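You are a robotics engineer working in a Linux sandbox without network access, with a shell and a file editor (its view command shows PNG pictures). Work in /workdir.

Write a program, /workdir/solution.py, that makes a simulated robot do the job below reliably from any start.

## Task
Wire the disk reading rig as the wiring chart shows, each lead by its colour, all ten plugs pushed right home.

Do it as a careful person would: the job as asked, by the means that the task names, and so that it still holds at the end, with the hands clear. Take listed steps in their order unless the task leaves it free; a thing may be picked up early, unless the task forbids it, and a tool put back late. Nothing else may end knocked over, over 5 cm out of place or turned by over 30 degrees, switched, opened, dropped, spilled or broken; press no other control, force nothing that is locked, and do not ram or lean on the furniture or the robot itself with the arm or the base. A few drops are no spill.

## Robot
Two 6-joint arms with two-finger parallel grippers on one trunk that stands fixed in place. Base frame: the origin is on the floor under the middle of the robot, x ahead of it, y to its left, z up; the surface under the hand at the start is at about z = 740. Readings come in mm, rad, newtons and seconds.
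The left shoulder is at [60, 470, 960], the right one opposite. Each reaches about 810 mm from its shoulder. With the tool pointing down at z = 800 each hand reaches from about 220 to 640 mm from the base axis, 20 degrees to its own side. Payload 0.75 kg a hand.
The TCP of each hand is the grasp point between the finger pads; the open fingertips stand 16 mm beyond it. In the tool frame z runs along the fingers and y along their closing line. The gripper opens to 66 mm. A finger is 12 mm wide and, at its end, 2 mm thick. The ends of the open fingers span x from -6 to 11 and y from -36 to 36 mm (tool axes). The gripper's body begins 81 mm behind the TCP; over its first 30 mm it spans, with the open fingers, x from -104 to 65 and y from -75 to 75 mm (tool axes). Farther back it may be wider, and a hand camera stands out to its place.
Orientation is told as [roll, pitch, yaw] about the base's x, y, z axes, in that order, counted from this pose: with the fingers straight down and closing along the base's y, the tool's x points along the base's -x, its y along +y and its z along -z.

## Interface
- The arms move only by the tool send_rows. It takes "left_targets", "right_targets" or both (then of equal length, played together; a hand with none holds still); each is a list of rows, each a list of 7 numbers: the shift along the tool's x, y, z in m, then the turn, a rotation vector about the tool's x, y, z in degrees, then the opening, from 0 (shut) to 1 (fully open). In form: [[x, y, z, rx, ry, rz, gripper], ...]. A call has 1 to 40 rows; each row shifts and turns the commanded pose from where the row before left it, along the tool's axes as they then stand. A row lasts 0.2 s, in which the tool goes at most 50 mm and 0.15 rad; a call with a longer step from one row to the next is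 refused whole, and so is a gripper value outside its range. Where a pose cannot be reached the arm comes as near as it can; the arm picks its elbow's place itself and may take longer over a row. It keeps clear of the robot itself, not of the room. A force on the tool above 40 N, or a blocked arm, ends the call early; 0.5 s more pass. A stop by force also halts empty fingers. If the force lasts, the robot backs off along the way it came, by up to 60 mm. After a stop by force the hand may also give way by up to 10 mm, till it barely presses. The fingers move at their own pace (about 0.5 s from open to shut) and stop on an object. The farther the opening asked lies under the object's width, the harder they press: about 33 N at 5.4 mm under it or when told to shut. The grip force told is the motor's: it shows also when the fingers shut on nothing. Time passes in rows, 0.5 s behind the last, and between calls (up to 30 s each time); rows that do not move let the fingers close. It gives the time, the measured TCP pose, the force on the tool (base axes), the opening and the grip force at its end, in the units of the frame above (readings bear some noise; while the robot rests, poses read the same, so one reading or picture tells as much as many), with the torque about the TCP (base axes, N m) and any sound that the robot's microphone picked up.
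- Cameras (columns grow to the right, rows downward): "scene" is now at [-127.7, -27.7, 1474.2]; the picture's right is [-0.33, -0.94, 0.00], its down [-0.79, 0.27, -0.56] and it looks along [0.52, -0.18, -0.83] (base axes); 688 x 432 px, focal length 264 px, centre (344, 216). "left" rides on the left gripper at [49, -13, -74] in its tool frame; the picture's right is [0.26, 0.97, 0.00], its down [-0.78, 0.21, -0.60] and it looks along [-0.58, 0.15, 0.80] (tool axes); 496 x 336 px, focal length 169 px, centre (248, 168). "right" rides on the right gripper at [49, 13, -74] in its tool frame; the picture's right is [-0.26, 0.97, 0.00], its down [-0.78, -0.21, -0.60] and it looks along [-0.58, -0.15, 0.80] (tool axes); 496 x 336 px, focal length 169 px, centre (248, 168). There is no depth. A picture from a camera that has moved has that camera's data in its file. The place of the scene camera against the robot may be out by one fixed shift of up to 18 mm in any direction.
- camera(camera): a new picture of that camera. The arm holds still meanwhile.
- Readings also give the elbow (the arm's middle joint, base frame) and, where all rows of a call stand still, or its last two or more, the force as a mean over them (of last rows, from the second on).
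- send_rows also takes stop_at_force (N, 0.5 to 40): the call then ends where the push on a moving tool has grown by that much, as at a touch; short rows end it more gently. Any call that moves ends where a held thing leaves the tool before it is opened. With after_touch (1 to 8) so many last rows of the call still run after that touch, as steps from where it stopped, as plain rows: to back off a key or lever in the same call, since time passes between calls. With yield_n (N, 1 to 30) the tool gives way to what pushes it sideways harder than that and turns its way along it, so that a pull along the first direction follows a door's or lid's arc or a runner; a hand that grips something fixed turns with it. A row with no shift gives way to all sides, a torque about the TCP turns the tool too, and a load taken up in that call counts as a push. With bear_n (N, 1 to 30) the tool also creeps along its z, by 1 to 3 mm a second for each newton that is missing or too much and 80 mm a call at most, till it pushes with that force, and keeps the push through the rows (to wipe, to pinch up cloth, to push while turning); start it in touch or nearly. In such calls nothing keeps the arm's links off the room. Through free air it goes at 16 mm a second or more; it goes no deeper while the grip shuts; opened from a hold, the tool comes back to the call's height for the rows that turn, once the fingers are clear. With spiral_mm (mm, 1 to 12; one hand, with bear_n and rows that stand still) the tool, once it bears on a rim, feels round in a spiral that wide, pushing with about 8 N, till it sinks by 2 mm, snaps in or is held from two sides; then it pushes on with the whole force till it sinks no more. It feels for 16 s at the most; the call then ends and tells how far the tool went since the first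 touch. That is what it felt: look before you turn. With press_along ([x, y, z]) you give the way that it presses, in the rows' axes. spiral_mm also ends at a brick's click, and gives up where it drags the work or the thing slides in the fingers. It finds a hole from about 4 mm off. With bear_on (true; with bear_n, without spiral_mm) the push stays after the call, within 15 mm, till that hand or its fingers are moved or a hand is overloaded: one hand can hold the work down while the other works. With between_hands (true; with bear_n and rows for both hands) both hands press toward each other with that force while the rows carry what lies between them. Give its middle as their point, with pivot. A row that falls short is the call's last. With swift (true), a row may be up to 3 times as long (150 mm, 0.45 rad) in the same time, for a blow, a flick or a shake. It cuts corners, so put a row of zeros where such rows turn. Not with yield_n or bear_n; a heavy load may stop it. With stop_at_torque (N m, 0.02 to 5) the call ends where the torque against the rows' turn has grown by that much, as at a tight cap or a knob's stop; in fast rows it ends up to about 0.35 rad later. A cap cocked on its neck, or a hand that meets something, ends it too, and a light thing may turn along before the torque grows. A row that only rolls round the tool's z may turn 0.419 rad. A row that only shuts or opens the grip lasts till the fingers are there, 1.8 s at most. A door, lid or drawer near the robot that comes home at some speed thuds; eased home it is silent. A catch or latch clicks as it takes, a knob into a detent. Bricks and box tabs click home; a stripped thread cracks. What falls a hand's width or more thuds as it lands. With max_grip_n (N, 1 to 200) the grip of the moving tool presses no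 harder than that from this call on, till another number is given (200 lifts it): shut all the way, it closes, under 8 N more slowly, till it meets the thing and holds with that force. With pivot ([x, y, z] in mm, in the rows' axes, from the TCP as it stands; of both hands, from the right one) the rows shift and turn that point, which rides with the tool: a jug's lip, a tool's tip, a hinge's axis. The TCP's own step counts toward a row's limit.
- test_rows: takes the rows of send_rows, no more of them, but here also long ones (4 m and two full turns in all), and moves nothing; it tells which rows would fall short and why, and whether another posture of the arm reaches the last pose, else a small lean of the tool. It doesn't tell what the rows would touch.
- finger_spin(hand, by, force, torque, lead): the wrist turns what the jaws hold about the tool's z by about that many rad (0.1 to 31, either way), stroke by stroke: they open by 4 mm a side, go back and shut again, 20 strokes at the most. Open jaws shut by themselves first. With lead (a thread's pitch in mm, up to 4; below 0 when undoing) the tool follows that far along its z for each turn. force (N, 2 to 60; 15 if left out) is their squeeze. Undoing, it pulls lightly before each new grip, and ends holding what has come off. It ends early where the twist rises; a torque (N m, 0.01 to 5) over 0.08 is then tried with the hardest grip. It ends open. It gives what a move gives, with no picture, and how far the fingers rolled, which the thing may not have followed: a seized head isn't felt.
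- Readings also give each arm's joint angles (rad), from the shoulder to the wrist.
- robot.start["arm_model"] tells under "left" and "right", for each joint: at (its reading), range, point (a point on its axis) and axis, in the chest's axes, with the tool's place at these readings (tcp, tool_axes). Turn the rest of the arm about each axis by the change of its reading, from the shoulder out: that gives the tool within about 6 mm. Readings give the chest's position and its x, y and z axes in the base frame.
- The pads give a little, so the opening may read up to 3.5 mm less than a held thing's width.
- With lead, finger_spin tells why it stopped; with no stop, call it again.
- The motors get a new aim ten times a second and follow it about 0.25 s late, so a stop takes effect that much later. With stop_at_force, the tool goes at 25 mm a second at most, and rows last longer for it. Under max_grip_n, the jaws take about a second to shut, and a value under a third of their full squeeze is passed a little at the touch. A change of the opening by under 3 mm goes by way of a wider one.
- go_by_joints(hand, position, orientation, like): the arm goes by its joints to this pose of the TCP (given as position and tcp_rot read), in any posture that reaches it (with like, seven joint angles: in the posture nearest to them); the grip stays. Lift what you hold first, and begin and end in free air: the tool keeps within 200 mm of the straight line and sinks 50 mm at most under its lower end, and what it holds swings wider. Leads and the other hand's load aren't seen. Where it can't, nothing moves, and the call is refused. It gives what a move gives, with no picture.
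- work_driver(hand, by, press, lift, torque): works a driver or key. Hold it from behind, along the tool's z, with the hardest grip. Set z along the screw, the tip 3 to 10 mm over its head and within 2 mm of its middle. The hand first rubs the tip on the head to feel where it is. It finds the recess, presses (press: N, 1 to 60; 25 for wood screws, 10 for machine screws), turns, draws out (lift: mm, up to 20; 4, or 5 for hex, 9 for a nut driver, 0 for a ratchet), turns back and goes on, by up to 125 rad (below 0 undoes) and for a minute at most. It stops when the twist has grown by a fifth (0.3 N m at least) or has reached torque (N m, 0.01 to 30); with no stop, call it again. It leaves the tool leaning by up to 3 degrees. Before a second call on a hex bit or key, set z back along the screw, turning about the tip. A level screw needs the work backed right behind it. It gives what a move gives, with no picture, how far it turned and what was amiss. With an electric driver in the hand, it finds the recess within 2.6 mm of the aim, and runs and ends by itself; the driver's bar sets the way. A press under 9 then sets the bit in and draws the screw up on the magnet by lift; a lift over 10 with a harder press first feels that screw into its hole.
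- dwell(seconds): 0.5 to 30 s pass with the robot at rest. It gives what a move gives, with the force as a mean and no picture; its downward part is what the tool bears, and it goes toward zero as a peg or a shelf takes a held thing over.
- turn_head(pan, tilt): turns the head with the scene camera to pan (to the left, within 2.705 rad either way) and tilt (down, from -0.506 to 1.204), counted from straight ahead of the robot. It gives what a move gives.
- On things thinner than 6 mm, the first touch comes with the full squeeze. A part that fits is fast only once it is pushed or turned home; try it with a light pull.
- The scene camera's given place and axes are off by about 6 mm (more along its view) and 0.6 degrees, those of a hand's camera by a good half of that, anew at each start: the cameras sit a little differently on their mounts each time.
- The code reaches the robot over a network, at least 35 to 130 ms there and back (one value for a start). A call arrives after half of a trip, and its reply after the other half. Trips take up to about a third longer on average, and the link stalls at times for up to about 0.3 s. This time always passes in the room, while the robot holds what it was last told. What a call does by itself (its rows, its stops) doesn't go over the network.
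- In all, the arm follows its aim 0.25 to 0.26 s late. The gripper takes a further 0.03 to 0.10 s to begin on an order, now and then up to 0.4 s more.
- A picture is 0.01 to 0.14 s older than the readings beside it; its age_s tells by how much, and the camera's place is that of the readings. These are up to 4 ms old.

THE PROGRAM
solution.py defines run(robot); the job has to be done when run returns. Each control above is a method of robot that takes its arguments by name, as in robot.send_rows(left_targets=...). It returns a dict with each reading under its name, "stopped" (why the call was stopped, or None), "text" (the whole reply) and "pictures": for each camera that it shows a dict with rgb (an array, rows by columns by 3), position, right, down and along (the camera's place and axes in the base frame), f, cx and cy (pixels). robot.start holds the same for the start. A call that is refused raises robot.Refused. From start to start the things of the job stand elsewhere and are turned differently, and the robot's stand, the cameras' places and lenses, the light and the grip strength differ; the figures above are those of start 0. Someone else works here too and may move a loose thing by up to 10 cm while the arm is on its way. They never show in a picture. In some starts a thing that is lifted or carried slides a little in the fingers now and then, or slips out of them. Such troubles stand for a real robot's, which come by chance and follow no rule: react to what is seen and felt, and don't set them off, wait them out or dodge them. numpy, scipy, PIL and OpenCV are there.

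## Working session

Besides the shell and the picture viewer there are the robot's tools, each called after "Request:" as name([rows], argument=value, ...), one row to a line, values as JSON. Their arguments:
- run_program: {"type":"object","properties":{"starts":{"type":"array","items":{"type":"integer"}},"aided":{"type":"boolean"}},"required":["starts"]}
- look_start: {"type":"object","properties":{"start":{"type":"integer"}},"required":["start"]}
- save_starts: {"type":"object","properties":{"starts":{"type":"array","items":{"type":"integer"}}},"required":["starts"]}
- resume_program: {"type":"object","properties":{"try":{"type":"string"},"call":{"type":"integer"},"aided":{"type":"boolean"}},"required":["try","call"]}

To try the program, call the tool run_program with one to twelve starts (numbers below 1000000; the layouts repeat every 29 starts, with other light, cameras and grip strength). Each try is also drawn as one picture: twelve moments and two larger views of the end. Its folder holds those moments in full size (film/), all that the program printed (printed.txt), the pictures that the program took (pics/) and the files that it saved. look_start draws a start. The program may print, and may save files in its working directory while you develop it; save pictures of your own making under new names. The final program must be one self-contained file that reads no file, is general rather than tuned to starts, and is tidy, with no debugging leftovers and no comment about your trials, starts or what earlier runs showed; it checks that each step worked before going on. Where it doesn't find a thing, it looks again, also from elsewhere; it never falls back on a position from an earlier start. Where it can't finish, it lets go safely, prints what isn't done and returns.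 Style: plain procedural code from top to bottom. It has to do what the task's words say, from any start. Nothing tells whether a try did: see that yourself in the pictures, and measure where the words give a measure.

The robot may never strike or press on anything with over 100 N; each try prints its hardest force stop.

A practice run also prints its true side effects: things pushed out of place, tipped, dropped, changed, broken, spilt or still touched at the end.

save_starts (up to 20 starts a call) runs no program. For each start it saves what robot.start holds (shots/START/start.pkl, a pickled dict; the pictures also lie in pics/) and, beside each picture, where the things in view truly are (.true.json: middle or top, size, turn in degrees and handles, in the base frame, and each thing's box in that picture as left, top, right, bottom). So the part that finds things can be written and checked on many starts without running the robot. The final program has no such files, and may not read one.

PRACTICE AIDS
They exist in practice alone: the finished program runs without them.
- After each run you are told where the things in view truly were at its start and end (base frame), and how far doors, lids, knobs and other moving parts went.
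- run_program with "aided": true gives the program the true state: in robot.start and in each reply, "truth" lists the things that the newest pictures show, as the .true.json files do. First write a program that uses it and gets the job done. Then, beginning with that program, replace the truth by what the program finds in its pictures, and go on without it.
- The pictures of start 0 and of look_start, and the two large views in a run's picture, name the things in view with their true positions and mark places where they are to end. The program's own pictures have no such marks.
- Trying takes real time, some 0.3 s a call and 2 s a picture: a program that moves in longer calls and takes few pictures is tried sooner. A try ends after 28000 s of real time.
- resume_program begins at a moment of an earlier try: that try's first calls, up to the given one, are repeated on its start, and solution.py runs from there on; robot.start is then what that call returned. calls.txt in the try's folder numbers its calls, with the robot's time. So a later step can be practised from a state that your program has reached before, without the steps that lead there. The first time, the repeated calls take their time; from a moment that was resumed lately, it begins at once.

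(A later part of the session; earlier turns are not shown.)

Request:
run_program(starts=[192,221,250,130,159,160,97,106,116,152])

```text
start 192: the program ran to its end; ended at 715 s after 432 calls; force stops 0; side effects: none; picture: runs/025_start192/film.png
truly, at the start (base frame, mm): yellow network lead middle [372.0, 306.0, 743.0]; yellow network plug middle [478.0, 322.0, 746.0], turned -95.0 degrees; yellow network plug middle [473.0, 270.0, 746.0], turned -95.0 degrees; blue data lead middle [373.0, 145.0, 744.0]; blue data plug middle [466.0, 201.0, 745.0], turned -74.0 degrees; blue data plug middle [473.0, 150.0, 745.0], turned -72.0 degrees; grey video lead middle [385.0, 118.0, 743.0]; grey video plug middle [489.0, 99.0, 746.0], turned -114.0 degrees; grey video plug middle [467.0, 52.0, 746.0], turned -115.0 degrees; black power lead middle [349.0, -38.0, 745.0]; black power plug middle [436.0, 2.0, 746.0], turned -89.0 degrees; black power plug middle [437.0, -50.0, 746.0], turned -89.0 degrees; red power lead middle [273.0, -109.0, 740.0]; red power plug middle [368.0, -64.0, 746.0], turned -79.0 degrees; red power plug middle [378.0, -115.0, 746.0], turned -79.0 degrees
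truly, at the end (base frame, mm): yellow network lead middle [445.0, 270.0, 765.0]; yellow network plug middle [539.0, 368.0, 780.0], turned -90.0 degrees; yellow network plug middle [539.0, 170.0, 780.0], turned -90.0 degrees; blue data lead middle [437.0, 187.0, 761.0]; blue data plug middle [535.0, 244.0, 780.0], turned -90.0 degrees; blue data plug middle [535.0, 132.0, 781.0], turned -90.0 degrees; grey video lead middle [436.0, -10.0, 764.0]; grey video plug middle [535.0, 49.0, 780.0], turned -90.0 degrees; grey video plug middle [535.0, -68.0, 780.0], turned -90.0 degrees; black power lead middle [452.0, -98.0, 765.0]; black power plug middle [537.0, 3.0, 780.0], turned -90.0 degrees; black power plug middle [537.0, -178.0, 780.0], turned -90.0 degrees; red power lead middle [437.0, -169.0, 760.0]; red power plug middle [536.0, -118.0, 780.0], turned -88.0 degrees; red power plug middle [537.0, -212.0, 780.0], turned -90.0 degrees; pink t-shirt middle [427.0, -606.0, 768.0], its own corners (two of the hem, then the upper outer ends) [[364.0, -588.0, 742.0], [393.0, -675.0, 742.0], [423.0, -702.0, 741.0], [383.0, -524.0, 741.0]], the middle of its top edge [527.0, -627.0, 742.0], 20% lying open
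All ten plugs are home.

start 221: the program ran to its end; ended at 822 s after 509 calls; force stops 1, the hardest at 40 N; side effects: none; picture: runs/025_start221/film.png
truly, at the start (base frame, mm): yellow network lead middle [372.0, 306.0, 743.0]; yellow network plug middle [478.0, 322.0, 746.0], turned -95.0 degrees; yellow network plug middle [473.0, 270.0, 746.0], turned -95.0 degrees; blue data lead middle [373.0, 145.0, 744.0]; blue data plug middle [466.0, 201.0, 745.0], turned -74.0 degrees; blue data plug middle [473.0, 150.0, 745.0], turned -72.0 degrees; grey video lead middle [385.0, 118.0, 743.0]; grey video plug middle [489.0, 99.0, 746.0], turned -114.0 degrees; grey video plug middle [467.0, 52.0, 746.0], turned -115.0 degrees; black power lead middle [349.0, -38.0, 745.0]; black power plug middle [436.0, 2.0, 746.0], turned -89.0 degrees; black power plug middle [437.0, -50.0, 746.0], turned -89.0 degrees; red power lead middle [273.0, -109.0, 740.0]; red power plug middle [368.0, -64.0, 746.0], turned -79.0 degrees; red power plug middle [378.0, -115.0, 746.0], turned -79.0 degrees
truly, at the end (base frame, mm): yellow network lead middle [445.0, 270.0, 764.0]; yellow network plug middle [539.0, 368.0, 780.0], turned -90.0 degrees; yellow network plug middle [539.0, 170.0, 780.0], turned -90.0 degrees; blue data lead middle [437.0, 188.0, 761.0]; blue data plug middle [535.0, 244.0, 780.0], turned -90.0 degrees; blue data plug middle [536.0, 132.0, 780.0], turned -90.0 degrees; grey video lead middle [436.0, -10.0, 762.0]; grey video plug middle [535.0, 49.0, 780.0], turned -90.0 degrees; grey video plug middle [535.0, -68.0, 779.0], turned -90.0 degrees; black power lead middle [452.0, -99.0, 764.0]; black power plug middle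 [537.0, 2.0, 780.0], turned -88.0 degrees; black power plug middle [537.0, -178.0, 780.0], turned -90.0 degrees; red power lead middle [437.0, -171.0, 760.0]; red power plug middle [537.0, -118.0, 780.0], turned -89.0 degrees; red power plug middle [537.0, -212.0, 780.0], turned -90.0 degrees; pink t-shirt middle [427.0, -606.0, 768.0], its own corners (two of the hem, then the upper outer ends) [[364.0, -588.0, 742.0], [393.0, -675.0, 742.0], [423.0, -702.0, 741.0], [383.0, -524.0, 741.0]], the middle of its top edge [527.0, -627.0, 742.0], 20% lying open
All ten plugs are home.

start 250: the program ran to its end; ended at 698 s after 441 calls; force stops 0; side effects: none; picture: runs/025_start250/film.png
truly, at the start (base frame, mm): yellow network lead middle [372.0, 306.0, 743.0]; yellow network plug middle [478.0, 322.0, 746.0], turned -95.0 degrees; yellow network plug middle [473.0, 270.0, 746.0], turned -95.0 degrees; blue data lead middle [373.0, 145.0, 744.0]; blue data plug middle [466.0, 201.0, 745.0], turned -74.0 degrees; blue data plug middle [473.0, 150.0, 745.0], turned -72.0 degrees; grey video lead middle [385.0, 118.0, 743.0]; grey video plug middle [489.0, 99.0, 746.0], turned -114.0 degrees; grey video plug middle [467.0, 52.0, 746.0], turned -115.0 degrees; black power lead middle [349.0, -38.0, 745.0]; black power plug middle [436.0, 2.0, 746.0], turned -89.0 degrees; black power plug middle [437.0, -50.0, 746.0], turned -89.0 degrees; red power lead middle [273.0, -109.0, 740.0]; red power plug middle [368.0, -64.0, 746.0], turned -79.0 degrees; red power plug middle [378.0, -115.0, 746.0], turned -79.0 degrees
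truly, at the end (base frame, mm): yellow network lead middle [445.0, 269.0, 765.0]; yellow network plug middle [539.0, 368.0, 780.0], turned -90.0 degrees; yellow network plug middle [538.0, 170.0, 780.0], turned -90.0 degrees; blue data lead middle [437.0, 187.0, 761.0]; blue data plug middle [535.0, 244.0, 780.0], turned -90.0 degrees; blue data plug middle [535.0, 132.0, 780.0], turned -90.0 degrees; grey video lead middle [436.0, -10.0, 763.0]; grey video plug middle [536.0, 49.0, 780.0], turned -90.0 degrees; grey video plug middle [535.0, -68.0, 780.0], turned -90.0 degrees; black power lead middle [451.0, -98.0, 766.0]; black power plug middle [537.0, 3.0, 780.0], turned -89.0 degrees; black power plug middle [537.0, -178.0, 780.0], turned -90.0 degrees; red power lead middle [437.0, -167.0, 760.0]; red power plug middle [537.0, -118.0, 780.0], turned -89.0 degrees; red power plug middle [537.0, -212.0, 780.0], turned -90.0 degrees; pink t-shirt middle [427.0, -606.0, 768.0], its own corners (two of the hem, then the upper outer ends) [[364.0, -588.0, 742.0], [393.0, -675.0, 742.0], [423.0, -702.0, 741.0], [383.0, -524.0, 741.0]], the middle of its top edge [527.0, -627.0, 742.0], 20% lying open
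All ten plugs are home.

start 130: the program ran to its end; ended at 557 s after 369 calls; force stops 0; side effects: none; picture: runs/025_start130/film.png
truly, at the start (base frame, mm): yellow network lead middle [309.0, 260.0, 744.0]; yellow network plug middle [395.0, 323.0, 746.0], turned -66.0 degrees; yellow network plug middle [417.0, 274.0, 747.0], turned -69.0 degrees; blue data lead middle [388.0, 209.0, 743.0]; blue data plug middle [486.0, 246.0, 745.0], turned -84.0 degrees; blue data plug middle [492.0, 194.0, 745.0], turned -84.0 degrees; grey video lead middle [374.0, 53.0, 743.0]; grey video plug middle [450.0, 125.0, 746.0], turned -66.0 degrees; grey video plug middle [475.0, 78.0, 746.0], turned -58.0 degrees; black power lead middle [391.0, 42.0, 744.0]; black power plug middle [490.0, 9.0, 746.0], turned -124.0 degrees; black power plug middle [460.0, -41.0, 746.0], turned -127.0 degrees; red power lead middle [367.0, -176.0, 743.0]; red power plug middle [462.0, -130.0, 746.0], turned -78.0 degrees; red power plug middle [472.0, -180.0, 746.0], turned -78.0 degrees
truly, at the end (base frame, mm): yellow network lead middle [445.0, 268.0, 765.0]; yellow network plug middle [539.0, 368.0, 780.0], turned -90.0 degrees; yellow network plug middle [538.0, 170.0, 780.0], turned -90.0 degrees; blue data lead middle [437.0, 188.0, 761.0]; blue data plug middle [535.0, 244.0, 780.0], turned -90.0 degrees; blue data plug middle [536.0, 132.0, 780.0], turned -90.0 degrees; grey video lead middle [437.0, -9.0, 762.0]; grey video plug middle [535.0, 49.0, 780.0], turned -90.0 degrees; grey video plug middle [535.0, -68.0, 780.0], turned -90.0 degrees; black power lead middle [442.0, -86.0, 765.0]; black power plug middle [537.0, 3.0, 780.0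], turned -90.0 degrees; black power plug middle [537.0, -178.0, 780.0], turned -90.0 degrees; red power lead middle [437.0, -165.0, 761.0]; red power plug middle [537.0, -118.0, 780.0], turned -90.0 degrees; red power plug middle [537.0, -212.0, 780.0], turned -90.0 degrees; pink t-shirt middle [427.0, -606.0, 768.0], its own corners (two of the hem, then the upper outer ends) [[364.0, -588.0, 742.0], [393.0, -675.0, 742.0], [423.0, -702.0, 741.0], [383.0, -524.0, 741.0]], the middle of its top edge [527.0, -627.0, 742.0], 20% lying open
All ten plugs are home.

start 159: the program ran to its end; ended at 567 s after 387 calls; force stops 0; side effects: none; picture: runs/025_start159/film.png
truly, at the start (base frame, mm): yellow network lead middle [309.0, 260.0, 744.0]; yellow network plug middle [395.0, 323.0, 746.0], turned -66.0 degrees; yellow network plug middle [417.0, 274.0, 747.0], turned -69.0 degrees; blue data lead middle [388.0, 209.0, 743.0]; blue data plug middle [486.0, 246.0, 745.0], turned -84.0 degrees; blue data plug middle [492.0, 194.0, 745.0], turned -84.0 degrees; grey video lead middle [374.0, 53.0, 743.0]; grey video plug middle [450.0, 125.0, 746.0], turned -66.0 degrees; grey video plug middle [475.0, 78.0, 746.0], turned -58.0 degrees; black power lead middle [391.0, 42.0, 744.0]; black power plug middle [490.0, 9.0, 746.0], turned -124.0 degrees; black power plug middle [460.0, -41.0, 746.0], turned -127.0 degrees; red power lead middle [367.0, -176.0, 743.0]; red power plug middle [462.0, -130.0, 746.0], turned -78.0 degrees; red power plug middle [472.0, -180.0, 746.0], turned -78.0 degrees
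truly, at the end (base frame, mm): yellow network lead middle [445.0, 268.0, 764.0]; yellow network plug middle [539.0, 368.0, 780.0], turned -90.0 degrees; yellow network plug middle [539.0, 170.0, 780.0], turned -90.0 degrees; blue data lead middle [437.0, 188.0, 761.0]; blue data plug middle [535.0, 244.0, 780.0], turned -90.0 degrees; blue data plug middle [536.0, 132.0, 780.0], turned -90.0 degrees; grey video lead middle [437.0, -9.0, 761.0]; grey video plug middle [535.0, 49.0, 781.0], turned -90.0 degrees; grey video plug middle [535.0, -68.0, 780.0], turned -90.0 degrees; black power lead middle [443.0, -86.0, 763.0]; black power plug middle [536.0, 3.0, 779.0], turned -90.0 degrees; black power plug middle [537.0, -178.0, 780.0], turned -91.0 degrees; red power lead middle [437.0, -164.0, 760.0]; red power plug middle [537.0, -118.0, 780.0], turned -91.0 degrees; red power plug middle [537.0, -212.0, 780.0], turned -91.0 degrees; pink t-shirt middle [427.0, -606.0, 768.0], its own corners (two of the hem, then the upper outer ends) [[364.0, -588.0, 742.0], [393.0, -675.0, 742.0], [423.0, -702.0, 741.0], [383.0, -524.0, 741.0]], the middle of its top edge [527.0, -627.0, 742.0], 20% lying open
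All ten plugs are home.

start 160: the program ran to its end; ended at 555 s after 378 calls; force stops 0; side effects: none; picture: runs/025_start160/film.png
truly, at the start (base frame, mm): yellow network lead middle [299.0, 206.0, 744.0]; yellow network plug middle [401.0, 246.0, 746.0], turned -83.0 degrees; yellow network plug middle [403.0, 196.0, 747.0], turned -80.0 degrees; blue data lead middle [326.0, 136.0, 744.0]; blue data plug middle [429.0, 157.0, 745.0], turned -93.0 degrees; blue data plug middle [427.0, 105.0, 745.0], turned -94.0 degrees; grey video lead middle [299.0, -43.0, 743.0]; grey video plug middle [384.0, 18.0, 746.0], turned -69.0 degrees; grey video plug middle [403.0, -30.0, 746.0], turned -69.0 degrees; black power lead middle [343.0, -84.0, 744.0]; black power plug middle [448.0, -72.0, 746.0], turned -98.0 degrees; black power plug middle [441.0, -124.0, 746.0], turned -98.0 degrees; red power lead middle [329.0, -297.0, 743.0]; red power plug middle [417.0, -239.0, 746.0], turned -71.0 degrees; red power plug middle [434.0, -288.0, 746.0], turned -71.0 degrees
truly, at the end (base frame, mm): yellow network lead middle [397.0, 169.0, 760.0]; yellow network plug middle [488.0, 268.0, 780.0], turned -90.0 degrees; yellow network plug middle [488.0, 70.0, 780.0], turned -91.0 degrees; blue data lead middle [386.0, 89.0, 765.0]; blue data plug middle [485.0, 144.0, 780.0], turned -90.0 degrees; blue data plug middle [485.0, 32.0, 780.0], turned -90.0 degrees; grey video lead middle [387.0, -110.0, 760.0]; grey video plug middle [485.0, -51.0, 780.0], turned -90.0 degrees; grey video plug middle [486.0, -168.0, 780.0], turned -90.0 degrees; black power lead middle [392.0, -187.0, 766.0]; black power plug middle [486.0, -97.0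, 780.0], turned -90.0 degrees; black power plug middle [487.0, -278.0, 780.0], turned -90.0 degrees; red power lead middle [387.0, -265.0, 761.0]; red power plug middle [487.0, -218.0, 780.0], turned -90.0 degrees; red power plug middle [487.0, -312.0, 780.0], turned -90.0 degrees
All ten plugs are home.

start 97: the program ran to its end; ended at 527 s after 352 calls; force stops 0; side effects: none; picture: runs/025_start97/film.png
truly, at the start (base frame, mm): yellow network lead middle [319.0, 158.0, 743.0]; yellow network plug middle [386.0, 241.0, 746.0], turned -53.0 degrees; yellow network plug middle [417.0, 199.0, 746.0], turned -53.0 degrees; blue data lead middle [395.0, 48.0, 743.0]; blue data plug middle [478.0, 113.0, 745.0], turned -66.0 degrees; blue data plug middle [499.0, 65.0, 745.0], turned -66.0 degrees; grey video lead middle [371.0, -73.0, 744.0]; grey video plug middle [466.0, -27.0, 746.0], turned -78.0 degrees; grey video plug middle [476.0, -78.0, 746.0], turned -78.0 degrees; black power lead middle [334.0, -115.0, 743.0]; black power plug middle [439.0, -126.0, 746.0], turned -110.0 degrees; black power plug middle [421.0, -175.0, 746.0], turned -110.0 degrees; red power lead middle [395.0, -215.0, 743.0]; red power plug middle [502.0, -235.0, 746.0], turned -122.0 degrees; red power plug middle [475.0, -279.0, 746.0], turned -122.0 degrees
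truly, at the end (base frame, mm): yellow network lead middle [445.0, 169.0, 765.0]; yellow network plug middle [539.0, 268.0, 780.0], turned -90.0 degrees; yellow network plug middle [538.0, 70.0, 780.0], turned -90.0 degrees; blue data lead middle [437.0, 88.0, 761.0]; blue data plug middle [536.0, 144.0, 780.0], turned -90.0 degrees; blue data plug middle [535.0, 32.0, 780.0], turned -90.0 degrees; grey video lead middle [438.0, -112.0, 760.0]; grey video plug middle [536.0, -51.0, 780.0], turned -90.0 degrees; grey video plug middle [535.0, -168.0, 781.0], turned -90.0 degrees; black power lead middle [445.0, -187.0, 760.0]; black power plug middle [537.0, -97.0, 780.0], turned -90.0 degrees; black power plug middle [537.0, -278.0, 780.0], turned -90.0 degrees; red power lead middle [437.0, -275.0, 761.0]; red power plug middle [537.0, -218.0, 780.0], turned -90.0 degrees; red power plug middle [537.0, -312.0, 780.0], turned -90.0 degrees
All ten plugs are home.

start 106: the program ran to its end; ended at 491 s after 343 calls; force stops 0; side effects: none; picture: runs/025_start106/film.png
truly, at the start (base frame, mm): yellow network lead middle [297.0, 268.0, 743.0]; yellow network plug middle [404.0, 260.0, 746.0], turned -108.0 degrees; yellow network plug middle [388.0, 211.0, 746.0], turned -108.0 degrees; blue data lead middle [351.0, 96.0, 743.0]; blue data plug middle [436.0, 158.0, 745.0], turned -68.0 degrees; blue data plug middle [455.0, 110.0, 745.0], turned -68.0 degrees; grey video lead middle [345.0, -30.0, 743.0]; grey video plug middle [449.0, -13.0, 746.0], turned -95.0 degrees; grey video plug middle [445.0, -64.0, 746.0], turned -95.0 degrees; black power lead middle [271.0, -127.0, 744.0]; black power plug middle [367.0, -86.0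, 746.0], turned -81.0 degrees; black power plug middle [376.0, -138.0, 746.0], turned -81.0 degrees; red power lead middle [315.0, -179.0, 743.0]; red power plug middle [414.0, -217.0, 746.0], turned -125.0 degrees; red power plug middle [384.0, -259.0, 746.0], turned -125.0 degrees
truly, at the end (base frame, mm): yellow network lead middle [395.0, 169.0, 766.0]; yellow network plug middle [489.0, 268.0, 780.0], turned -90.0 degrees; yellow network plug middle [488.0, 70.0, 780.0], turned -90.0 degrees; blue data lead middle [387.0, 88.0, 760.0]; blue data plug middle [485.0, 144.0, 780.0], turned -89.0 degrees; blue data plug middle [485.0, 32.0, 779.0], turned -91.0 degrees; grey video lead middle [386.0, -110.0, 762.0]; grey video plug middle [485.0, -51.0, 780.0], turned -90.0 degrees; grey video plug middle [485.0, -168.0, 780.0], turned -90.0 degrees; black power lead middle [393.0, -188.0, 763.0]; black power plug middle [487.0, -97.0, 780.0], turned -90.0 degrees; black power plug middle [487.0, -278.0, 780.0], turned -90.0 degrees; red power lead middle [387.0, -265.0, 760.0]; red power plug middle [487.0, -218.0, 780.0], turned -90.0 degrees; red power plug middle [486.0, -312.0, 779.0], turned -90.0 degrees
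All ten plugs are home.

start 116: the program ran to its end; ended at 510 s after 350 calls; force stops 0; side effects: none; picture: runs/025_start116/film.png
truly, at the start (base frame, mm): yellow network lead middle [325.0, 156.0, 743.0]; yellow network plug middle [409.0, 222.0, 746.0], turned -66.0 degrees; yellow network plug middle [430.0, 175.0, 746.0], turned -65.0 degrees; blue data lead middle [266.0, 102.0, 744.0]; blue data plug middle [371.0, 109.0, 745.0], turned -99.0 degrees; blue data plug middle [362.0, 58.0, 745.0], turned -101.0 degrees; grey video lead middle [353.0, -65.0, 746.0]; grey video plug middle [432.0, 7.0, 746.0], turned -62.0 degrees; grey video plug middle [457.0, -39.0, 746.0], turned -62.0 degrees; black power lead middle [299.0, -75.0, 743.0]; black power plug middle [401.0, -101.0, 746.0], turned -119.0 degrees; black power plug middle [376.0, -147.0, 746.0], turned -119.0 degrees; red power lead middle [290.0, -202.0, 743.0]; red power plug middle [388.0, -241.0, 746.0], turned -126.0 degrees; red power plug middle [357.0, -283.0, 746.0], turned -126.0 degrees
truly, at the end (base frame, mm): yellow network lead middle [395.0, 168.0, 765.0]; yellow network plug middle [488.0, 268.0, 780.0], turned -90.0 degrees; yellow network plug middle [488.0, 70.0, 780.0], turned -90.0 degrees; blue data lead middle [387.0, 88.0, 761.0]; blue data plug middle [485.0, 144.0, 780.0], turned -90.0 degrees; blue data plug middle [485.0, 32.0, 780.0], turned -90.0 degrees; grey video lead middle [385.0, -109.0, 764.0]; grey video plug middle [486.0, -51.0, 780.0], turned -90.0 degrees; grey video plug middle [485.0, -167.0, 780.0], turned -90.0 degrees; black power lead middle [393.0, -187.0, 764.0]; black power plug middle [487.0, -97.0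, 780.0], turned -90.0 degrees; black power plug middle [487.0, -278.0, 780.0], turned -90.0 degrees; red power lead middle [387.0, -264.0, 759.0]; red power plug middle [487.0, -218.0, 780.0], turned -90.0 degrees; red power plug middle [486.0, -312.0, 779.0], turned -90.0 degrees
All ten plugs are home.

start 152: the program ran to its end; ended at 667 s after 438 calls; force stops 0; side effects: none; picture: runs/025_start152/film.png
truly, at the start (base frame, mm): yellow network lead middle [350.0, 179.0, 744.0]; yellow network plug middle [459.0, 210.0, 746.0], turned -87.0 degrees; yellow network plug middle [449.0, 153.0, 747.0], turned -88.0 degrees; blue data lead middle [363.0, 98.0, 744.0]; blue data plug middle [461.0, 111.0, 745.0], turned -99.0 degrees; blue data plug middle [466.0, 62.0, 745.0], turned -98.0 degrees; grey video lead middle [363.0, -94.0, 743.0]; grey video plug middle [435.0, -18.0, 746.0], turned -58.0 degrees; grey video plug middle [463.0, -62.0, 746.0], turned -58.0 degrees; black power lead middle [354.0, -192.0, 744.0]; black power plug middle [455.0, -157.0, 746.0], turned -84.0 degrees; black power plug middle [457.0, -208.0, 746.0], turned -86.0 degrees; red power lead middle [383.0, -264.0, 743.0]; red power plug middle [489.0, -256.0, 746.0], turned -99.0 degrees; red power plug middle [479.0, -307.0, 746.0], turned -100.0 degrees
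truly, at the end (base frame, mm): yellow network lead middle [447.0, 168.0, 761.0]; yellow network plug middle [539.0, 268.0, 780.0], turned -90.0 degrees; yellow network plug middle [539.0, 70.0, 780.0], turned -90.0 degrees; blue data lead middle [437.0, 88.0, 761.0]; blue data plug middle [535.0, 144.0, 780.0], turned -90.0 degrees; blue data plug middle [535.0, 32.0, 780.0], turned -90.0 degrees; grey video lead middle [436.0, -110.0, 761.0]; grey video plug middle [535.0, -51.0, 779.0], turned -90.0 degrees; grey video plug middle [535.0, -168.0, 780.0], turned -90.0 degrees; black power lead middle [443.0, -187.0, 763.0]; black power plug middle [537.0, -97.0, 780.0], turned -90.0 degrees; black power plug middle [537.0, -278.0, 780.0], turned -90.0 degrees; red power lead middle [437.0, -265.0, 760.0]; red power plug middle [537.0, -218.0, 780.0], turned -90.0 degrees; red power plug middle [537.0, -312.0, 780.0], turned -90.0 degrees
All ten plugs are home.
```

```bash
cd /workdir && cat src/*.py > solution.py && wc solution.py && timeout 60 python -c "import ast;ast.parse(open('solution.py').read())" && (timeout 60 python -m pyflakes solution.py 2>&1 | head) ; grep -n "open(\|trace\|truth\|imwrite\|save" solution.py | head -20
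```

```text
 1795 12264 88836 solution.py
python3.13: No module named pyflakes
864:    reach = 2 * np.sqrt(np.trace(spread[:3, :3]) + true_pose(arm)[0, 3] ** 2 * np.trace(spread[4:, 4:]))
```

```bash
cd /workdir && timeout 60 python - <<'E'
import ast,re,collections
src=open('solution.py').read()
t=ast.parse(src)
names=collections.Counter(n.id for n in ast.walk(t) if isinstance(n,ast.Name) and isinstance(n.ctx,ast.Load))
for n in t.body:
    if isinstance(n,(ast.FunctionDef,ast.ClassDef)):
        if not names[n.name]: print('unused def',n.name)
        if isinstance(n,ast.FunctionDef):
            st={x.id for x in ast.walk(n) if isinstance(x,ast.Name) and isinstance(x.ctx,ast.Store)}|{a.arg for a in n.args.args}
            ld={x.id for x in ast.walk(n) if isinstance(x,ast.Name) and isinstance(x.ctx,ast.Load)}
            u=[s for s in st-ld if s!='_']
            if u: print(n.name,u)
    elif isinstance(n,ast.Assign):
        for x in ast.walk(n):
            if isinstance(x,ast.Name) and isinstance(x.ctx,ast.Store) and not names[x.id]: print('unused const',x.id)
    elif isinstance(n,(ast.Import,ast.ImportFrom)):
        for a in n.names:
            if not names[a.asname or a.name]: print('unused import',a.name)
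E
sed -n 1,330p solution.py
```

```text
unused const _
from collections import Counter
from functools import partial
from itertools import product
from types import SimpleNamespace

import cv2
import numpy as np
from scipy.spatial.transform import Rotation

TABLE_Z = 740.0
HANDS = ("left", "right")
SIDE = {"left": 1, "right": -1}


# ---------------------------------------------------------------- geometry
# A pose is a 4 x 4 matrix in mm. A camera's axes are right, down and along.

def turn(vector):
    return cv2.Rodrigues(np.asarray(vector, float))[0]


def turn_vector(matrix):
    return Rotation.from_matrix(matrix[:3, :3]).as_rotvec()


def pose(place=(0, 0, 0), axes=np.eye(3)):
    result = np.eye(4)
    result[:3, :3], result[:3, 3] = axes, place
    return result


def nudge(six):
    return pose(six[:3], turn(six[3:]))


def inverse(frame):
    return pose(-frame[:3, :3].T @ frame[:3, 3], frame[:3, :3].T)


def apply(frame, points):
    return np.asarray(points, float) @ frame[:3, :3].T + frame[:3, 3]


def unit(vectors):
    return vectors / (np.linalg.norm(vectors, axis=-1, keepdims=True) + 1e-9)


def given_camera(picture):
    axes = np.array([picture["right"], picture["down"], picture["along"]]).T
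    return pose(picture["position"], Rotation.from_matrix(axes).as_matrix())


def project(picture, points):
    """The pixels of points that are given in the camera's axes."""
    middle = np.array([picture["cx"], picture["cy"]]) - 0.5
    return middle + picture["f"] * points[..., :2] / np.maximum(points[..., 2:], 1.0)


def sample(image, pixels):
    """An image's values at pixels of any array shape."""
    flat = np.clip(pixels, -9, 9999).reshape(-1, 2).astype(np.float32)
    grid = np.pad(flat, ((0, -len(flat) % 256 + 256), (0, 0))).reshape(-1, 256, 2)
    values = cv2.remap(image, grid, None, cv2.INTER_LINEAR, borderMode=cv2.BORDER_REPLICATE)
    return values.reshape(-1, *image.shape[2:])[:len(flat)].reshape(pixels.shape[:-1] + image.shape[2:])


def blur(image, sigma):
    return cv2.GaussianBlur(image.astype(np.float32), (0, 0), sigma)


def grey(picture):
    return picture["rgb"].astype(np.float32) @ np.float32([0.4, 0.4, 0.2])


def in_picture(picture, pixels, margin=2):
    size = np.array(picture["rgb"].shape[1::-1])
    return np.all((pixels > margin) & (pixels < size - 1 - margin), axis=-1)


def fill_hull(mask, pixels):
    hull = cv2.convexHull(np.round(np.clip(pixels, -2000, 2500) * 8).astype(np.int32))
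    cv2.fillConvexPoly(mask, hull, 1, shift=3)


def peak_offsets(scores, steps):
    """Where each row of scores peaks, between the steps, and how high."""
    rows = np.arange(len(scores))
    best = scores[:, 1:-1].argmax(1) + 1
    low, top, high = scores[rows, best - 1], scores[rows, best], scores[rows, best + 1]
    part = np.clip(0.5 * (high - low) / np.maximum(2 * top - low - high, 1e-6), -1, 1)
    return steps[best] + part * (steps[1] - steps[0]), top


def slopes(residuals, state):
    now = residuals(state)
    return now, np.array([(residuals(state + d) - now) / 1e-4 for d in 1e-4 * np.eye(len(state))]).T


def robust_step(residuals, state, weights, scale, prior):
    """One robust least squares step; prior is the precision of a belief that the state is zero.

    Gives the new state and its precision.
    """
    now, slope = slopes(residuals, state)
    step = np.zeros(len(state))
    for width in (6, 3, 1.5, 1, 1):
        w = weights / (1 + ((now + slope @ step) / (2 * scale * width)) ** 2) ** 2 / scale ** 2
        precision = slope.T * w @ slope + prior
        step = np.linalg.solve(precision, -prior @ state - slope.T * w @ now)
    return state + step, precision


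def within(*spreads):
    """The precision for these spreads: three in mm, then three in degrees."""
    return np.diag(1.0 / np.r_[spreads[:3], np.radians(spreads[3:])] ** 2)


# ---------------------------------------------------------------- the fingers in a hand's picture
# Points of the finger on the tool's +y side, with y counted from the finger's tip.

KNUCKLE = [(21.6, -43.0), (22.9, -46.0), (23.1, -50.0), (21.7, -53.7), (19.6, -56.5), (17.4, -58.0)]
FINGER_PARTS = [
    [(5.2, 0, 16), (-5.2, 0, 16), (14.7, 6, -37), (14.7, 26, -37), (-31, 7.5, -54), (-27, 7.5, -59), (-24, 27, -58)],
    [(x, y, z) for x, z in KNUCKLE + [(14.7, -37), (10, -58)] for y in (7, 26.6)],
    [(x, y, z) for x in (-22, 15.3) for y in (7.5, 27) for z in (-58, -84)],
]
# Edges with the darker side on their left as the camera sees that finger.
FINGER_EDGES = [
    [(5.5, 0.85, 14.2), (11.68, 17.77, -20.0)],
    [(-28.2, 6.75, -46.4), (-5.7, 0.1, 14.7)],
    [(-4.0, 0.0, 16.1), (4.0, 0.0, 15.9)],
    [(-19.6, 6.7, -52.5), (-3.6, 2.5, -6.9)],
    [(x, 26.6, z) for x, z in KNUCKLE[1:]],
    [(15.3, 26.7, -59.5), (14.95, 27.05, -68.5)],
]


def on_finger(points, side, width):
    return (np.array(points, float) + [0, width / 2, 0]) * [1, side, 1]


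def finger_mask(picture, mount, width, margin):
    mask = np.zeros(picture["rgb"].shape[:2], np.uint8)
    parts = [on_finger(part, side, width) for side in (-1, 1) for part in FINGER_PARTS]
    parts.append([(x, y, -80.0) for x in (-100, 25) for y in (-70, 70)])
    for part in parts:
        fill_hull(mask, project(picture, apply(inverse(mount), part)))
    return cv2.dilate(mask, np.ones((2 * margin + 1,) * 2, np.uint8))


def fit_mount(shots, nominal):
    """The camera's pose on the tool from (picture, opening) pairs, and the share of edges that fit."""
    starts, ends = [np.concatenate([np.array(e)[cut] for e in FINGER_EDGES]) for cut in (np.s_[:-1], np.s_[1:])]
    counts = np.clip(np.linalg.norm(ends - starts, axis=1) / 2, 2, 14).astype(int)
    line = np.concatenate([np.linspace(a, b, 2 * n + 1)[1::2] for a, b, n in zip(starts, ends, counts)])
    ahead = np.repeat(unit(ends - starts), counts, axis=0)
    points = np.array([[np.concatenate([on_finger(line + k * side * ahead, side, width) for side in (-1, 1)])
                        for _, width in shots] for k in (0, 0.2)])
    first = shots[0][0]

    def outline(state):
        here, there = project(first, apply(inverse(nominal @ nudge(state)), points))
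        return here, unit(there - here) @ [[0, -1], [1, 0]]

    def contrast(images, pixels, normals, reach):
        return np.array([(sample(image, p + reach * n) - sample(image, p - reach * n)) * in_picture(first, p)
                         for image, p, n in zip(images, pixels, normals)])

    logs = [np.log(grey(picture) + 15) for picture, _ in shots]
    state = np.zeros(6)
    for span, step, sigma in ((15, 1.5, 3.0), (2, 0.5, 1.5)):
        images = [blur(image, sigma) for image in logs]
        ticks = np.arange(-span, span + 0.1, step)
        tries = [state + [x, y, z, 0, 0, 0] for x in ticks for y in ticks for z in ticks * 1.3]
        state = max(tries, key=lambda s: np.clip(contrast(images, *outline(s), sigma), -0.3, 0.5).sum())
    images = [blur(grey(picture), 0.7) for picture, _ in shots]
    for reach in (4, 3, 2, 2):
        pixels, normals = outline(state)
        steps = np.arange(-reach, reach + 0.1, 0.5)
        scores = contrast(images, pixels[:, :, None] + steps[:, None] * normals[:, :, None], normals[:, :, None], 0.8)
        offsets, heights = peak_offsets(scores.reshape(-1, len(steps)), steps)
        weights = np.clip(heights / 15, 0, 1) ** 2
        state, _ = robust_step(lambda s: ((outline(s)[0] - pixels) * normals).sum(-1).ravel() - offsets,
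                               state, weights / 12, 0.4, within(8, 8, 8, 0.3, 0.3, 0.3))
    fits = (abs(offsets) < 1) & (weights > 0.3)
    return nominal @ nudge(state), fits[in_picture(first, pixels).ravel()].mean()


# ---------------------------------------------------------------- the row of devices
# The rig's frame: the origin is on the table under the middle of the computer's face, x runs into
# the sockets, y to the left and z up. A hand's camera finds its own pose from the faces' lettering.

SOCKET_Z, LABEL_Z = 40.0, 56.3
HOLES = {"network": (12.9, 9.2), "data": (13.2, 5.7), "video": (15.2, 5.7), "power": (6.5, 6.5)}
# box: middle y, width, depth, height. title: words, z, type size. sockets: label, y, type size, kind.
DEVICES = {
    "switch": dict(box=(287, 96, 75, 66), top=(60, 90, 140), face=35, ink=125, title=("NETWORK SWITCH", 12.0, 8.35),
                   sockets=[("1", 315, 14, "network"), ("2", 283, 14, "network"), ("3", 253, 14, "network")]),
    "dock": dict(box=(173, 96, 40, 66), top=(130, 140, 148), face=56, ink=135, title=("DISK DOCK", 12.0, 14.0),
                 sockets=[("CHARGE", 197, 6.8, "data"), ("DATA", 159, 11.1, "data")]),
    "computer": dict(box=(0, 214, 100, 68), top=(75, 78, 82), face=34, ink=145, title=("MINI COMPUTER", 12.35, 15.0),
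                     sockets=[("NET", 85, 14.1, "network"), ("FAST", 47, 11.5, "data"), ("SLOW", 9, 9.7, "data"),
                              ("VIDEO", -36, 9.4, "video"), ("19 V", -82, 13.8, "power")]),
    "screen": dict(box=(-177, 104, 55, 66), top=(225, 225, 215), face=118, ink=20, title=("TEST SCREEN", 12.1, 12.2),
                   sockets=[("VIDEO", -153, 9.4, "video"), ("12 V", -203, 13.8, "power")]),
    "supply": dict(box=(-297, 104, 130, 72), top=(70, 125, 85), face=47, ink=143, title=("BENCH SUPPLY", 13.25, 11.0),
                   sockets=[("19 V", -263, 13.8, "power"), ("12 V", -297, 13.8, "power"),
                            ("5 V", -331, 13.8, "power")]),
}
SOCKETS = {f"{name} {label}": (y, kind) for name, device in DEVICES.items() for label, y, _, kind in device["sockets"]}
LETTERS = {  # advance and pen strokes (x y x y ...) in hundredths of the type size
    "A": (72.2, "10 6 36 63 62 6, 20 23 52 23"),
    "B": (72.2, "42 35 57 30 61 20 57 10 44 6 14 6 14 63 44 63 54 60 57 52 54 41 42 35 14 35"),
    "C": (72.2, "62 52 53 62 39 64 22 60 12 46 11 34 13 20 23 8 39 5 54 8 63 19"),
    "D": (72.2, "14 6 14 63 36 63 52 58 60 46 62 35 59 20 51 9 37 6 14 6"),
    "E": (66.7, "56 63 14 63 14 6 57 6, 14 35 52 35"),
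    "F": (61.1, "52 63 14 63 14 6, 14 31 50 31"),
    "G": (77.8, "63 53 54 62 40 64 22 60 12 46 11 34 13 20 23 8 40 5 55 8 65 14 65 31 45 31"),
    "H": (72.2, "14 6 14 63, 58 6 58 63, 14 35 58 35"),
    "I": (27.8, "14 6 14 63"),
    "K": (72.2, "14 6 14 63, 56 63 16 27, 35 38 59 6"),
    "L": (61.1, "14 63 14 6 53 6"),
    "M": (83.3, "13 6 13 63 19 63 42 8 64 63 70 63 70 6"),
    "N": (72.2, "13 6 13 63 17 63 55 6 59 6 59 63"),
    "O": (77.8, "39 64 22 60 12 46 11 34 13 20 23 8 39 5 55 8 65 20 67 34 66 46 56 60 39 64"),
    "P": (66.7, "14 6 14 63 40 63 52 59 56 47 52 35 40 30 14 30"),
    "R": (72.2, "14 6 14 63 44 63 56 59 60 48 56 37 44 32 14 32, 43 30 59 6"),
    "S": (66.7, "53 55 46 63 33 64 18 62 12 51 18 41 33 36 50 31 56 20 50 8 33 5 17 7 10 15"),
    "T": (61.1, "7 63 54 63, 30.5 63 30.5 6"),
    "U": (72.2, "13 63 13 24 19 9 35 5 52 9 59 24 59 63"),
    "V": (66.7, "9 63 33 6 58 63"),
    "W": (94.4, "8 63 26 6 47 62 68 6 86 63"),
    "Y": (66.7, "11 63 33 32 56 63, 33 32 33 6"),
    "1": (55.6, "11 54 30 63 30 5, 11 5 47 5"),
    "2": (55.6, "11 54 17 62 28 64 40 61 44 50 38 38 18 21 10 6 46 6"),
    "3": (55.6, "11 55 17 62 28 64 40 61 43 51 38 39 25 35 40 31 45 19 40 8 28 4 15 7 10 15"),
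    "5": (55.6, "45 63 15 63 12 36 22 39 31 40 42 35 46 23 41 9 28 4 16 7 11 14"),
    "9": (55.6, "45 45 38 31 26 29 14 33 10 46 15 60 27 64 40 59 45 45 45 30 40 10 27 4 17 6 12 13"),
    " ": (27.8, ""),
}
KERNING = {"AT": 7.4, "TA": 7.4, "FA": 5.5, "LY": 9.2}


def text_strokes(text):
    """The pen strokes of a line of bold sans type of size 1, about its middle."""
    strokes, at = [], 0.0
    for k, letter in enumerate(text):
        advance, pen = LETTERS[letter]
        strokes += [np.array(s.split(), float).reshape(-1, 2) + [at, 0] for s in pen.split(",") if s]
        at += advance - KERNING.get(text[k:k + 2], 0)
    return [(s - [at / 2, 34.5]) / 100 for s in strokes]


def face_pixels(places, scale):
    """Where (y, z) lies in a head-on drawing of the faces with that many pixels to the mm."""
    return ([400, 110] - np.asarray(places, float)) * scale - 0.5


def draw_faces():
    """The faces seen head on at 2 pixels to the mm, and the (y, z, width) of their marks."""
    fine = 12
    image = np.full((150 * fine, 810 * fine), 50, np.uint8)
    marks = []

    def spots(places):
        return np.round(face_pixels(places, fine)).astype(np.int32)

    square = np.array([(-0.5, -0.5), (-0.5, 0.5), (0.5, 0.5), (0.5, -0.5)])
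    circle = np.array([(np.cos(a) / 2, np.sin(a) / 2) for a in np.arange(0, 6.28, 0.1)])
    for device in DEVICES.values():
        middle, width, _, height = device["box"]
        cv2.fillPoly(image, [spots(square * (width + 12, height + 30) + (middle, height / 2))], device["face"])
        words = [(device["title"][0], middle, *device["title"][1:])]
        for label, y, size, kind in device["sockets"]:
            words.append((label, y, LABEL_Z, size))
            for rim, shade in ((1.1, 115), (0, 29)):
                shape = (circle if kind == "power" else square) * np.add(HOLES[kind], rim)
                cv2.fillPoly(image, [spots(shape + (y, SOCKET_Z))], shade)
            marks.append((y, SOCKET_Z, HOLES[kind][0] + 5))
        for text, y, z, size in words:
            strokes = [s * (-size, size) + (y, z) for s in text_strokes(text)]
            cv2.polylines(image, [spots(s) for s in strokes], False, device["ink"], round(0.13 * size * fine))
            length = np.ptp(np.concatenate(strokes)[:, 0]) + 4
            count = max(1, round(length / 9))
            marks += [(y + (k - (count - 1) / 2) * (length - 12) / max(count - 1, 1), z, 12) for k in range(count)]
    return cv2.resize(image.astype(np.float32), None, fx=2 / fine, fy=2 / fine, interpolation=cv2.INTER_AREA), marks


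FACES, MARKS = draw_faces()
FACE_POINTS = np.stack(np.meshgrid(0, 399.75 - np.arange(1620) / 2, 109.75 - np.arange(300) / 2), -1)[:, 0]
FACE_POINTS = FACE_POINTS.transpose(1, 0, 2)
FACES_BLURRED = {sigma: blur(FACES, sigma) - blur(FACES, np.hypot(sigma, 6)) for sigma in (1.2, 1.7, 2.3, 3.0, 4.0)}


def match_marks(picture, camera, hidden, reach):
    """Marks found within reach (mm) of where the camera's pose puts them: points, pixels and weights."""
    to_camera = inverse(camera)
    pixels = np.clip(project(picture, apply(to_camera, FACE_POINTS)), -9, 9999).astype(np.float32)
    seen = in_picture(picture, pixels) & (cv2.remap(hidden, pixels, None, cv2.INTER_NEAREST) == 0)
    view = cv2.remap(grey(picture), pixels, None, cv2.INTER_CUBIC) * seen
    view = (blur(view, 0.8) / (blur(seen, 0.8) + 1e-3) - blur(view, 6) / (blur(seen, 6) + 1e-3)) * seen
    slack = int(2 * reach)
    steps = np.arange(-slack, slack + 1) / 2
    found = []
    for y, z, width in MARKS:
        column, row = np.round(face_pixels((y, z), 2)).astype(int)
        half = int(width + (10 if reach > 8 else 0))
        window = np.s_[row - 13:row + 14, column - half:column + half + 1]
        sharpness = np.linalg.norm(pixels[row, column + 1] - pixels[row, column - 1])
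        if seen[window].mean() < (0.8 if reach > 8 else 0.95) or sharpness < 0.42:
            continue
        drawn = FACES_BLURRED[min(FACES_BLURRED, key=lambda s: abs(s - np.hypot(0.8, 1.6 / sharpness)))]
        around = view[row - 13 - slack:row + 14 + slack, column - half - slack:column + half + 1 + slack]
        scores = cv2.matchTemplate(around, drawn[window], cv2.TM_CCOEFF_NORMED)
        i, j = np.unravel_index(scores.argmax(), scores.shape)
        if scores[i, j] > 0.62 and 0 < min(i, j) and max(i, j) < 2 * slack:
            shift = peak_offsets(np.array([scores[i], scores[:, j]]), steps)[0]
            point = FACE_POINTS[row, column]
            pixel = project(picture, apply(to_camera, point - [0, *shift]))
            found.append([*point, *pixel, min(1, 0.1 / (1.001 - scores[i, j])) ** 2])
    found = np.reshape(found, (-1, 6))
    return found[:, :3], found[:, 3:5], found[:, 5]


def shifted(tool, six):
    """A pose shifted, and turned about its own origin, in the outer frame's axes."""
    return pose(tool[:3, 3] + six[:3], turn(six[3:]) @ tool[:3, :3])


def fit_to_faces(picture, tool, mount, hidden, prior, reach):
```

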